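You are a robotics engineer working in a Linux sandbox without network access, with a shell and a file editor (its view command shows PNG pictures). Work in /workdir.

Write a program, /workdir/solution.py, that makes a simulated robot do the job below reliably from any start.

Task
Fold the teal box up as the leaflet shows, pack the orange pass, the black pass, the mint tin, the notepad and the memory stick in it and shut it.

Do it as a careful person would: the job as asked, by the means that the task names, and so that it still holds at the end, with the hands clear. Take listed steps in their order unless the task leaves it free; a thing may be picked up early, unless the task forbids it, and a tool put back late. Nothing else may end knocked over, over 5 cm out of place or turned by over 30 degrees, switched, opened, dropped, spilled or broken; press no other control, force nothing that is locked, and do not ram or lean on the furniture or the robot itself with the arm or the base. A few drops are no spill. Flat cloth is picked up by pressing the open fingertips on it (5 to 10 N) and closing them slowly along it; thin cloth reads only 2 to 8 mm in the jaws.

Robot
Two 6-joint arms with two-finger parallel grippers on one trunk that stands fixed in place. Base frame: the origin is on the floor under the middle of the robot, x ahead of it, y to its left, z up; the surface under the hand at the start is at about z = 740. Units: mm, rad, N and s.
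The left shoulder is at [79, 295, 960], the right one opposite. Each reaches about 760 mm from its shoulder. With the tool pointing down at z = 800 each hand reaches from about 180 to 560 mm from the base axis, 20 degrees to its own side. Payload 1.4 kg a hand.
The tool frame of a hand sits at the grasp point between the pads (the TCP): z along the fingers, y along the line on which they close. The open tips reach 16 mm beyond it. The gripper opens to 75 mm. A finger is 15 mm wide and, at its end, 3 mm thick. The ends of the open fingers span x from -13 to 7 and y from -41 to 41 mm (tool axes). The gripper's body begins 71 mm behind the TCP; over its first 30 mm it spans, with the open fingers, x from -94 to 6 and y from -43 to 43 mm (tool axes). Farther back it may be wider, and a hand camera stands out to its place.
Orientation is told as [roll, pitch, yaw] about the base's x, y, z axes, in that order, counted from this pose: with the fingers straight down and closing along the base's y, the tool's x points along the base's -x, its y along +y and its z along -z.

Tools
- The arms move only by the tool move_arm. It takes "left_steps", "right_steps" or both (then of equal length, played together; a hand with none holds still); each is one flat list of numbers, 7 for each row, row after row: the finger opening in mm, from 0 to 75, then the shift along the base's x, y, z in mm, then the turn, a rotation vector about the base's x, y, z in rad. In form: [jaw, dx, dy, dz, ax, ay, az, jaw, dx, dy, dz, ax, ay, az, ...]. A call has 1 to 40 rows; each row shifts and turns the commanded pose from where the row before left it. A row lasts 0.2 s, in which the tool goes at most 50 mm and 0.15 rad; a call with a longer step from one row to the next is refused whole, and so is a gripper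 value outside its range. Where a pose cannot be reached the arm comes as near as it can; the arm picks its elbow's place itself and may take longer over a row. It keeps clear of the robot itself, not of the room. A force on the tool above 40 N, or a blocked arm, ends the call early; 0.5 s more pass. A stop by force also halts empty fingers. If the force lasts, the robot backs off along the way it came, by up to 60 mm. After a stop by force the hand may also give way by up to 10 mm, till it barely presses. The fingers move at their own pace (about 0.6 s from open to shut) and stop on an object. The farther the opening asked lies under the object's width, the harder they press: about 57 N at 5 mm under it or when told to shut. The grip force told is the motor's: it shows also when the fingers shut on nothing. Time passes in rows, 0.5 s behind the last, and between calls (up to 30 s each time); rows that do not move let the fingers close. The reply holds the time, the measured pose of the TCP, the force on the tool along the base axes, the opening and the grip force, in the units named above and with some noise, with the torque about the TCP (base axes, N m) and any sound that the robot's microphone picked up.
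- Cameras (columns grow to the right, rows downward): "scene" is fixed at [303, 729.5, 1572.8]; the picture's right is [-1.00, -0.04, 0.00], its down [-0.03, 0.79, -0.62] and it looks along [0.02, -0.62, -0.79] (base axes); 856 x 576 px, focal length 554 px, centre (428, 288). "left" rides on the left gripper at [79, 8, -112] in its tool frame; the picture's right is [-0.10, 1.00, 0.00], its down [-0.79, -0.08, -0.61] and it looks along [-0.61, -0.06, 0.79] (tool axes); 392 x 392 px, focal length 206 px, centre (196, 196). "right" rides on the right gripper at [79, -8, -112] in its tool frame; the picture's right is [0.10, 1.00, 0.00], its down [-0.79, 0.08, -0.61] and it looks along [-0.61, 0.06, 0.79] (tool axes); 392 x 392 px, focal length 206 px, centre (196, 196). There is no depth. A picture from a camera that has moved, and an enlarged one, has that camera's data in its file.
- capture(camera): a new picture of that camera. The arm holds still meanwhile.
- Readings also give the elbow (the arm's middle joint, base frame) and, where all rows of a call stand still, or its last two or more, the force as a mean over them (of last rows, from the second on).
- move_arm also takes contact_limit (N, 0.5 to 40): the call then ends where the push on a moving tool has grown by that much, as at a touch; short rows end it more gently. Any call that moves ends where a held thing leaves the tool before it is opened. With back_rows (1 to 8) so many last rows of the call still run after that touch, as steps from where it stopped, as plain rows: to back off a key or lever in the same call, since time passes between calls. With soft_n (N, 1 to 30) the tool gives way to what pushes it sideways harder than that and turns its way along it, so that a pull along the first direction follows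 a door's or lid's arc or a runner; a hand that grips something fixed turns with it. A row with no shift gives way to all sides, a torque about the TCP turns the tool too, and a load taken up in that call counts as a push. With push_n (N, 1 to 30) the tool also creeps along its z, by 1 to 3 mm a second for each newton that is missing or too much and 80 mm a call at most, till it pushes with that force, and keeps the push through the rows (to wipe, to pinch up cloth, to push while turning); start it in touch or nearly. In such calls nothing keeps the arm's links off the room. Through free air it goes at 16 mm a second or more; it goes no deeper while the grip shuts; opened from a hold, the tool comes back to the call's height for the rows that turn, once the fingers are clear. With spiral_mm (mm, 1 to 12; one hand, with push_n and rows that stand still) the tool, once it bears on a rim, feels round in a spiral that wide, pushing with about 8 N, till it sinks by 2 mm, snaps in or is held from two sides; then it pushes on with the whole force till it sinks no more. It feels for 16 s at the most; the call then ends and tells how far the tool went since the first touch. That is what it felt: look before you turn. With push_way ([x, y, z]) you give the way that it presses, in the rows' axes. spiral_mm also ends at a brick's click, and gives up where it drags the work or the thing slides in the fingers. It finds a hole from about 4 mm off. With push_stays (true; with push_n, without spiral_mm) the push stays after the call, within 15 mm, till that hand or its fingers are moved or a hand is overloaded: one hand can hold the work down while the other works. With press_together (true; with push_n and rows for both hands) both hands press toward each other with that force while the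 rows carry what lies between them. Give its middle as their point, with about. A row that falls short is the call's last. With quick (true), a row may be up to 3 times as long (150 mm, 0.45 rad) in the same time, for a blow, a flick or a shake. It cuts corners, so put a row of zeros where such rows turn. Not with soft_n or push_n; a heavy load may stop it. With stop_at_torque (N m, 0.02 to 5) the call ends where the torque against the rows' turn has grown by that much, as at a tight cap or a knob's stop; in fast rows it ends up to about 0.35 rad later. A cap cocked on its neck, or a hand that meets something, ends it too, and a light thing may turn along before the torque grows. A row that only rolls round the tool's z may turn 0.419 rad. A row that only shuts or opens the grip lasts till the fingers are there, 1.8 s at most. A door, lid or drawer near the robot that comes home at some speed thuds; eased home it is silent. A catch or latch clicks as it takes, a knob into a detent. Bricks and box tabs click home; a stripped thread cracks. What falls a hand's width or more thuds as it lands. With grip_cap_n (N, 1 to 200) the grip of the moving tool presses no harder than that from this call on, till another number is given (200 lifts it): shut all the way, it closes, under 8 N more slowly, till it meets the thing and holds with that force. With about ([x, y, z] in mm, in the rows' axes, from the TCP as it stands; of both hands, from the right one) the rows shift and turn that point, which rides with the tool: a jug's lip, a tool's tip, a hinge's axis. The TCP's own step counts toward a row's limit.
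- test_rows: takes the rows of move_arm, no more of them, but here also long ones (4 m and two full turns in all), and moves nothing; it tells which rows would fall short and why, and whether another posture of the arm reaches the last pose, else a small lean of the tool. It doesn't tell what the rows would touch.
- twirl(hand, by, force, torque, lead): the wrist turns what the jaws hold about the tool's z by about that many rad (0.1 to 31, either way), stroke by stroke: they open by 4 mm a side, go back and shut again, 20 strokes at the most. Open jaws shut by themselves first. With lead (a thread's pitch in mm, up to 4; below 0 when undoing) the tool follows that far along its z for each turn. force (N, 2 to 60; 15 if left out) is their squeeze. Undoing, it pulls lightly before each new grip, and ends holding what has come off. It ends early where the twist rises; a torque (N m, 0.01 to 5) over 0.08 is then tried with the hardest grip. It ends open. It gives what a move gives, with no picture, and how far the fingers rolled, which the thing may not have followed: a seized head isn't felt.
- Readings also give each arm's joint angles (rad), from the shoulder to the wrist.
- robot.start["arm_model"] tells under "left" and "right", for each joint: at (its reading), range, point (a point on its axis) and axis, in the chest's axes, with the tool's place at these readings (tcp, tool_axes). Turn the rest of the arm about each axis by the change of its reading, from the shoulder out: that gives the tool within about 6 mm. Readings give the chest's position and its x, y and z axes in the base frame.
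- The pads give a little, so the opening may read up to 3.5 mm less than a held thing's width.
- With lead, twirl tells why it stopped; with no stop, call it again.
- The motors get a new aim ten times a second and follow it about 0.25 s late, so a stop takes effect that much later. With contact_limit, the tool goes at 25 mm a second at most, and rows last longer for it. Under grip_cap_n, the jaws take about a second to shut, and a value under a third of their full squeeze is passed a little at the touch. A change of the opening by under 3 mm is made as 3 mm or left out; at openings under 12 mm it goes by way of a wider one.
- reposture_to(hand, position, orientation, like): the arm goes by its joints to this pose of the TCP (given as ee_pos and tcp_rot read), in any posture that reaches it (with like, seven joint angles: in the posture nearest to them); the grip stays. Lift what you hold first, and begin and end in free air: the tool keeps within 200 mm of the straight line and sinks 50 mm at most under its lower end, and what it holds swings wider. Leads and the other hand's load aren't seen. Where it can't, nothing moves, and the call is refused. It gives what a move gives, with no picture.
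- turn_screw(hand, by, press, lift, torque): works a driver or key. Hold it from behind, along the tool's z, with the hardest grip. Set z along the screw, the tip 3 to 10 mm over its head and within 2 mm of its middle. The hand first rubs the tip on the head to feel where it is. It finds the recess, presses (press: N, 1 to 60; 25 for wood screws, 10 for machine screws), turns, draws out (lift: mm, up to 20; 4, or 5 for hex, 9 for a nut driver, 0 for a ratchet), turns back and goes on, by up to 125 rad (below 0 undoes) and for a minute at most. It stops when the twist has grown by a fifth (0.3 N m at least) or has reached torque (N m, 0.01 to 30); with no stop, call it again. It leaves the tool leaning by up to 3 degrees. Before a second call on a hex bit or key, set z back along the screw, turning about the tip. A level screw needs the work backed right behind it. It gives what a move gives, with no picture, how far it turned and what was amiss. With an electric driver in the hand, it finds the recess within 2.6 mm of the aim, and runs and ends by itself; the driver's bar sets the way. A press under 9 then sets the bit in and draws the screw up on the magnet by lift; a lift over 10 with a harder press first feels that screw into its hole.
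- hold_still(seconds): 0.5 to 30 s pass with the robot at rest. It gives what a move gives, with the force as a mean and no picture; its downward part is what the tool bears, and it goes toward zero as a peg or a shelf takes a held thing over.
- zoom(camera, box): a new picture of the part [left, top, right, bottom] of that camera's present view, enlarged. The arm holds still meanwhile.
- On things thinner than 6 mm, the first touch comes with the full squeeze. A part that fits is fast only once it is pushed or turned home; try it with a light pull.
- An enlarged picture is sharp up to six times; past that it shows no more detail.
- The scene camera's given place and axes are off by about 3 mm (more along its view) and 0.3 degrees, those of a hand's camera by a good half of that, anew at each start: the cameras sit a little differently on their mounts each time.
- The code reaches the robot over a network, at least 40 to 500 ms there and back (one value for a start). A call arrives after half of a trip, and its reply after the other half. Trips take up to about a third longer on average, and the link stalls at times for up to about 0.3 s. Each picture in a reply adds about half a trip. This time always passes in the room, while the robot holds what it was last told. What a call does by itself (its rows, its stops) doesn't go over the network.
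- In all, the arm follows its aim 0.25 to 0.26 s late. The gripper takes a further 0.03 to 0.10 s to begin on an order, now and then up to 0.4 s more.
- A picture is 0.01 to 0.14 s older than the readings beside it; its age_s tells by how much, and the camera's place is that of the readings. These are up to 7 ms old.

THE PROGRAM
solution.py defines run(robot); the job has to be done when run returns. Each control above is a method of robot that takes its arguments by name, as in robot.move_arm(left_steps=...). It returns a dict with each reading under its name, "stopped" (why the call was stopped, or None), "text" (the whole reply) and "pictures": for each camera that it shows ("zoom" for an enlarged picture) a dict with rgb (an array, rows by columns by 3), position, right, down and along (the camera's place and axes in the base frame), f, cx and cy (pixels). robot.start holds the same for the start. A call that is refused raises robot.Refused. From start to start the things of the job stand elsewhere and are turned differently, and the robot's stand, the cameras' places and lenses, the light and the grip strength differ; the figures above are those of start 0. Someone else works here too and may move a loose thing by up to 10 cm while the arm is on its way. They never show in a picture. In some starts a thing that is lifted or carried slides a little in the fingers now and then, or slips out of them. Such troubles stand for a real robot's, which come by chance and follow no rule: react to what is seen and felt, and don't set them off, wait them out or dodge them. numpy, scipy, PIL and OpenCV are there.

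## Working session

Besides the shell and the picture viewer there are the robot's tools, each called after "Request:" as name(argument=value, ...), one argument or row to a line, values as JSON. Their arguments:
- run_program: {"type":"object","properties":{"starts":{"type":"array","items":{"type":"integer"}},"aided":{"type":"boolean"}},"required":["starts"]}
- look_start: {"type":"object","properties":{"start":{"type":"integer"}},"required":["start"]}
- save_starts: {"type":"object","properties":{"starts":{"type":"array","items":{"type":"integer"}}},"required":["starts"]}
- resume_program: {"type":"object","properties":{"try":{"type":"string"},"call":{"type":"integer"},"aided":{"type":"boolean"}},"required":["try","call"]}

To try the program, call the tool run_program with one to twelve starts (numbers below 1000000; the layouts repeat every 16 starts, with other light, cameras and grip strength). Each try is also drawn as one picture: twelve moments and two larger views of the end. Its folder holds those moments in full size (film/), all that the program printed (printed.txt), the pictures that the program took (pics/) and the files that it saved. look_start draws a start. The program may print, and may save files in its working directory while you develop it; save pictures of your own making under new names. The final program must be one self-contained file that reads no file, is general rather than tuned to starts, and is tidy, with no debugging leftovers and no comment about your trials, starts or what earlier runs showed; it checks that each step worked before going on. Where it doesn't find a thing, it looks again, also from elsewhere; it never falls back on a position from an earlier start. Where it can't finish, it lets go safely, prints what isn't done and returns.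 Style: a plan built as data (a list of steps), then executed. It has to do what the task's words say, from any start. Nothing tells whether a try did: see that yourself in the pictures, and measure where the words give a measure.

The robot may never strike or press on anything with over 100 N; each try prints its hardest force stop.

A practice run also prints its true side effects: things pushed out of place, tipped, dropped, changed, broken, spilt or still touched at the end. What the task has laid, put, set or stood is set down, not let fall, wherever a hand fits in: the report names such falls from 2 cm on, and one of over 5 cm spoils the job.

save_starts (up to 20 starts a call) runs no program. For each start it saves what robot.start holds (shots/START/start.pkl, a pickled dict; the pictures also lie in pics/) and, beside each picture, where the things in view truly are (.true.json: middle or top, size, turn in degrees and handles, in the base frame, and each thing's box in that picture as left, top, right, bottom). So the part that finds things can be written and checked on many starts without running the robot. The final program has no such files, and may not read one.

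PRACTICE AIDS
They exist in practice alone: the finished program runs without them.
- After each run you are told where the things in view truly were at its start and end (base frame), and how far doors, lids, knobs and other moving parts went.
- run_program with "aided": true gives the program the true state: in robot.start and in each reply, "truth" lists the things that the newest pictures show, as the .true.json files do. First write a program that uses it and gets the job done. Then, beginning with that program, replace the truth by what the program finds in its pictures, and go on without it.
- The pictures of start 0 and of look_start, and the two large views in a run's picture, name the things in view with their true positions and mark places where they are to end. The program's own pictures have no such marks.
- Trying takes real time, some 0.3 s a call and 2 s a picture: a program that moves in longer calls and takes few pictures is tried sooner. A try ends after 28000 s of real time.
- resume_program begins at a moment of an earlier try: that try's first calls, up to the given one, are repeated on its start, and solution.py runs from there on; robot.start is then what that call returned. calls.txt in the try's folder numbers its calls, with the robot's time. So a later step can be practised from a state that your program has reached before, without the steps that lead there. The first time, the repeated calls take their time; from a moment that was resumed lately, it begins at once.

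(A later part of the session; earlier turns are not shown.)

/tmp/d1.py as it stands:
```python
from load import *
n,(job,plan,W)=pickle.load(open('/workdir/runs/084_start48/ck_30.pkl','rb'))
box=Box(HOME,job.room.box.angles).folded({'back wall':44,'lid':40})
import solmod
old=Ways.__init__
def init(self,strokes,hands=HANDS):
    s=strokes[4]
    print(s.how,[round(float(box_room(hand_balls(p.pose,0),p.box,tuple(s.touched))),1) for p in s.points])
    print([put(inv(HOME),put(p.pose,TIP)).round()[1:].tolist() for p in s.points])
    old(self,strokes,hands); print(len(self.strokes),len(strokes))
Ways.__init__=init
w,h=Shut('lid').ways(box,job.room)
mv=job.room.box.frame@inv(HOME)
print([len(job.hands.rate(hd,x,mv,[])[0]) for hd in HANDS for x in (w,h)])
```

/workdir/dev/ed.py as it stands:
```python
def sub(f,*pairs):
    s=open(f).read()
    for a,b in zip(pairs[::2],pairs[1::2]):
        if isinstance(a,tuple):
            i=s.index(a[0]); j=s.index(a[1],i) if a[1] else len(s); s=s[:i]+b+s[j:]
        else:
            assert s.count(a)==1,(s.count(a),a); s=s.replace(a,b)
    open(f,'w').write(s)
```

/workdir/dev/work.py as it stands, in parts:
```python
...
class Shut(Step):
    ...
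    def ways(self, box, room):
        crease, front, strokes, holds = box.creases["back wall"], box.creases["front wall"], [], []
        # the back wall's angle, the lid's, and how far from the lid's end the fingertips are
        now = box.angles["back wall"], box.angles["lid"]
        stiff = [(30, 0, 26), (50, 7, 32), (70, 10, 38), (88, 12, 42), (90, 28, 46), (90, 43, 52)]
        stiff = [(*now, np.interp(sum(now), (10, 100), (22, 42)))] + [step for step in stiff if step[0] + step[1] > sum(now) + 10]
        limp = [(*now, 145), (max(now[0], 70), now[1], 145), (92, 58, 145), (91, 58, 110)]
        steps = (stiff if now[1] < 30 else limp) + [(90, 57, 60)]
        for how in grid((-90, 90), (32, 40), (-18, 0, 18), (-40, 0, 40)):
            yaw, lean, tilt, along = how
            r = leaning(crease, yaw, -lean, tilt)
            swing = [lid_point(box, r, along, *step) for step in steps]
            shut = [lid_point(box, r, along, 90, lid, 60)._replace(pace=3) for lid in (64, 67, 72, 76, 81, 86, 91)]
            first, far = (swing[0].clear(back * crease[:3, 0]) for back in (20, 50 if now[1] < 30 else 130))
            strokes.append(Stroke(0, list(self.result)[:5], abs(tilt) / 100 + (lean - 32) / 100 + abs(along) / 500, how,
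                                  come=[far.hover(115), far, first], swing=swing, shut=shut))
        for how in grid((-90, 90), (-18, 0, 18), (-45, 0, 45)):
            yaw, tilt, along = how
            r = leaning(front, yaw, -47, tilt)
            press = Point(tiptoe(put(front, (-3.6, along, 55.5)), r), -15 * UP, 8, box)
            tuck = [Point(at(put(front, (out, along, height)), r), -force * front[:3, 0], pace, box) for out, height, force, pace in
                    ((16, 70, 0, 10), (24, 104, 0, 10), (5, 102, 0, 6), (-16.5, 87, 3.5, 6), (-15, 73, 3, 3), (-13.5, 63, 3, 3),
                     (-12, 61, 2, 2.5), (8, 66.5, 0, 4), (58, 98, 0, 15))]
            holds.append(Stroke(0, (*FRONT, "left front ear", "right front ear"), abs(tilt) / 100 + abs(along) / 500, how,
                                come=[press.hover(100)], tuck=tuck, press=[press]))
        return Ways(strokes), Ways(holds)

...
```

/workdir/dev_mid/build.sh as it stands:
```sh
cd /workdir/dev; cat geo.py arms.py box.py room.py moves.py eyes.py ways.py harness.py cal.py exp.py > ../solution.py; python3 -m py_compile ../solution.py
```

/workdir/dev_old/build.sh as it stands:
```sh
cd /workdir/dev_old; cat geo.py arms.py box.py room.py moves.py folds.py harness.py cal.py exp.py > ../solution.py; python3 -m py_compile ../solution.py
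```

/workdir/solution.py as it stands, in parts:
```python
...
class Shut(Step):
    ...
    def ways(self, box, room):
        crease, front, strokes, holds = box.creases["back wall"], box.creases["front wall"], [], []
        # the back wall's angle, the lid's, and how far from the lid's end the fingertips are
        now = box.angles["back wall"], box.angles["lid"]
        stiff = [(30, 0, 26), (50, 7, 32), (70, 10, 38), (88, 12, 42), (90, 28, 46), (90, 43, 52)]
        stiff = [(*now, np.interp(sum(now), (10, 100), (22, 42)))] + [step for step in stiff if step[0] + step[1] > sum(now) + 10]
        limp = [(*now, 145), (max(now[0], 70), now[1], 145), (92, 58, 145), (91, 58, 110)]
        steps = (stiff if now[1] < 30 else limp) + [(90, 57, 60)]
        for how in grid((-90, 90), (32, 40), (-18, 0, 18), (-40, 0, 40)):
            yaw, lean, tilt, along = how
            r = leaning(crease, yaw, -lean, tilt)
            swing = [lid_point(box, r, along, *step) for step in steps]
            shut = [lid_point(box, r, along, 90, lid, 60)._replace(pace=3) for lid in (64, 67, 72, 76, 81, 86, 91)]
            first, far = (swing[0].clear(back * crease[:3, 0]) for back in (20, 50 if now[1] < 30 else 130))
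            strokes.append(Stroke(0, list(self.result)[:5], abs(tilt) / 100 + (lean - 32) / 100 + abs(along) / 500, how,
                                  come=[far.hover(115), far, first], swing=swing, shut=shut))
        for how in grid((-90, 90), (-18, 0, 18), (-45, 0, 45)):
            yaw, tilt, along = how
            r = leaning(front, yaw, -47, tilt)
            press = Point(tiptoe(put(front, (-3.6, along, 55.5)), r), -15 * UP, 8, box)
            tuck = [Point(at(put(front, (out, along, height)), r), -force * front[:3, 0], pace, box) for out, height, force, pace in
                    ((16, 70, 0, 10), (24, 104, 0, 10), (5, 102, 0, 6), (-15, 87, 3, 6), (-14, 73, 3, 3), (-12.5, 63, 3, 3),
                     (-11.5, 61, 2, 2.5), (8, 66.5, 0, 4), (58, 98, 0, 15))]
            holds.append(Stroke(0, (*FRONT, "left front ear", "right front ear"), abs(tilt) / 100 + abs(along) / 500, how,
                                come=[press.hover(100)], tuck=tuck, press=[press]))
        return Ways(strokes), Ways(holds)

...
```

Request:
resume_program(
  try="084_start48",
  call=650,
  aided=true,
)

```text
start 48: the program ran to its end; ended at 1363 s after 30 calls; force stops 0; side effects: none; picture: runs/086_start48/film.png
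truly, at the start (base frame, mm): teal box middle [365.0, -128.0, 741.0], turned -2.0 degrees; orange pass middle [271.0, -389.0, 748.0], turned -129.0 degrees; teal box inside top [365.0, -126.0, 743.0], turned -2.0 degrees; black pass middle [449.0, -418.0, 748.0], turned 164.0 degrees; mint tin middle [298.0, 353.0, 749.0], turned -4.0 degrees; notepad middle [403.0, 476.0, 749.0], turned -64.0 degrees; memory stick middle [384.0, 349.0, 749.0], turned 103.0 degrees; teal box lid middle [374.0, 104.0, 741.0], turned to 0.0 degrees (shut 90.0, open 0.0); teal box left lid wing middle [252.0, 112.0, 741.0], turned to 0.0 degrees (shut 90.0, open 0.0); teal box left side middle [232.0, -122.0, 741.0], turned to 0.0 degrees (shut 90.0, open 0.0); teal box back wall middle [370.0, -9.0, 741.0], turned to -0.0 degrees (shut 90.0, open 0.0); teal box left back ear middle [237.0, -5.0, 741.0], turned to 0.0 degrees (shut 90.0, open 0.0); teal box lid flap middle [379.0, 212.0, 741.0], turned to 0.0 degrees (shut 90.0, open 0.0); teal box front wall middle [360.0, -246.0, 741.0], turned to -0.0 degrees (shut 90.0, open 0.0); teal box left front ear middle [227.0, -239.0, 741.0], turned to -0.0 degrees (shut 90.0, open 0.0); teal box wall top middle [358.0, -276.0, 741.0], turned to -0.0 degrees (shut 90.0, open 0.0)
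truly, at the end (base frame, mm): teal box middle [357.0, -64.0, 741.0], turned 0.0 degrees; green lanyard head middle [300.0, -789.0, 795.0], turned -90.0 degrees; teal box wall top middle [357.0, -153.0, 795.0], turned to 88.5 degrees (shut 90.0, open 0.0); teal box left front ear middle [279.0, -153.0, 768.0], turned to 89.6 degrees (shut 90.0, open 0.0); teal box front wall middle [357.0, -156.0, 768.0], turned to 89.5 degrees (shut 90.0, open 0.0); teal box inner wall middle [357.0, -149.0, 769.0], turned to 90.7 degrees (shut 90.0, open 0.0); teal box lid flap middle [357.0, -145.0, 770.0], turned to 87.4 degrees (shut 90.0, open 0.0)
truly, parts that move: teal box lid turns from 90 (shut) to 0 (open) degrees: 0 at the start, -1.8 to 92.6 on the way, 92.4 at the end; teal box left lid wing turns from 90 (shut) to 0 (open) degrees: 0 at the start, 0 to 90.3 on the way, 90.3 at the end; teal box left side turns from 90 (shut) to 0 (open) degrees: 0 at the start, 0 to 89.7 on the way, 89.7 at the end; teal box back wall turns from 90 (shut) to 0 (open) degrees: -0 at the start, -0 to 90.5 on the way, 88.2 at the end; teal box left back ear turns from 90 (shut) to 0 (open) degrees: 0 at the start, 0 to 93.3 on the way, 93.3 at the end; teal box lid flap turns from 90 (shut) to 0 (open) degrees: 0 at the start, 0 to 101.1 on the way, 87.4 at the end; teal box front wall turns from 90 (shut) to 0 (open) degrees: -0 at the start, -0 to 90.5 on the way, 89.5 at the end; teal box left front ear turns from 90 (shut) to 0 (open) degrees: -0 at the start, -0 to 90.3 on the way, 89.6 at the end
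```

```bash
cd /workdir/dev; grep -v "File\|~~~\|main(\|execute(" ../runs/086_start48/log.txt | cut -c1-150 | head -24
```

```text
[650] STEP 36 Shut lid t 1288 cpu 1
[650]  settle [1.0] l(-90, 32, 0, 0) r(90, 0, 0) 
[655]  see lrs 339/547 366,-65,0 e5,-2,0 l1,5,-2 r1,0,-1
[659]   swing [357.0, -67.0] t0 B90 Lid60 Lw90 Rw94 Fl78 T88 [-1.  4. -3.]
[662]  see lrs 113/162 368,-64,0 e6,0,0 l0,2,1 r0,-3,-3 Lid60~1(60)
[664]   tuck [357.0, -67.0] t0 B90 Lid64 Lw90 Rw94 Fl78 T88 [-0.  3. -1.] [1. 1. 2.]
[665]   tuck [357.0, -67.0] t0 B89 Lid70 Lw90 Rw94 Fl101 T88 [0. 1. 3.] [ 2. -1.  0.]
[666]   tuck [357.0, -66.0] t0 B87 Lid77 Lw90 Rw94 Fl100 T88 [ 0. -1.  4.] [ 2. -1.  1.]
[667]   tuck [357.0, -65.0] t0 Lid80 Lw90 Rw94 Fl97 T88 [ 0. -2.  4.] [ 2. -2.  0.]
[668]   tuck [357.0, -64.0] t0 Lid85 Lw90 Rw94 Fl92 T88 [-0. -2.  4.] [ 3. -1.  3.]
[671]   91 [357.0, -64.0] t0 Lid93 Lw90 Rw94 Fl88 T88 [0. 1. 4.]
[676]  see lrs 248/292 367,-60,0 e6,1,0 l3,0,2 r2,-3,2 B180~0(181) B88~1(88) Lid92~1(92)
[678]  see lrsl 320/399 367,-60,0 e5,1,0 l2,0,2 r2,-3,2 l3,1,3 B180~2(181) B88~1(88) Lid92~2(92)
[680] END cpu 5 clock 1362.5
```

```bash
cd /workdir/dev; ./py - <<'E'
from ed import sub
sub('work.py','''(-15, 87, 3, 6), (-14, 73, 3, 3), (-12.5, 63, 3, 3),
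                     (-11.5, 61, 2, 2.5)''','''(-16.5, 87, 3.5, 6), (-15, 73, 3, 3), (-13.5, 63, 3, 3),
                     (-12, 61, 2, 2.5)''')
E
./py /tmp/d1.py | head -3; sed -n 93,101p room.py
```

```text
(-90, 32, 0, 0) [7.5, 7.7, -0.1, -1.1, 1.7, 3.9, 4.9, 5.2, 4.8, 4.6, 4.2, 3.8, 3.3, 2.8, 2.3]
[[267.0, 115.0], [267.0, 67.0], [157.0, 67.0], [137.0, 67.0], [103.0, 80.0], [66.0, 70.0], [37.0, 89.0], [-3.0, 118.0], [-10.0, 106.0], [-12.0, 101.0], [-16.0, 92.0], [-18.0, 84.0], [-20.0, 75.0], [-21.0, 65.0], [-22.0, 55.0]]
0 36


def box_room(centres, box, touched=()):
    """The room that the box leaves a hand: 1 is ample, below 0 they touch. Touched names what its fingers are meant to meet."""
    count = centres.shape[-2]
    gaps = box.distances(centres) - RADII[:count, None]
    gaps[..., :len(BALLS) if "palm" in touched else FINGERS, [name in touched for name in NAMES]] = np.inf
    return (gaps.min(-1) / AMPLE[:count]).min(-1)
```

```bash
cd /workdir/dev; wc -l *.py | tail -50; cat build.sh
```

```text
   225 arms.py
    92 box.py
    14 calls.py
    39 dry.py
     8 ed.py
    12 exp.py
    44 exp_070_tuck.py
    12 exp_base.py
   214 eyes.py
   179 geo.py
   101 harness.py
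    24 lay.py
    18 load.py
   178 look.py
    14 maps.py
   187 moves.py
    13 pics.py
     7 res.py
   129 room.py
     5 setmain.py
    18 sm.py
    93 survey.py
    13 t.py
    79 things.py
    17 tools.py
    12 tr.py
     6 tx.py
    52 vt.py
    11 vw.py
   174 ways.py
   696 work.py
  2686 total
cd /workdir/dev; cat geo.py arms.py box.py room.py moves.py eyes.py survey.py things.py look.py ways.py work.py harness.py exp.py > ../solution.py; python3 -m py_compile ../solution.py
```

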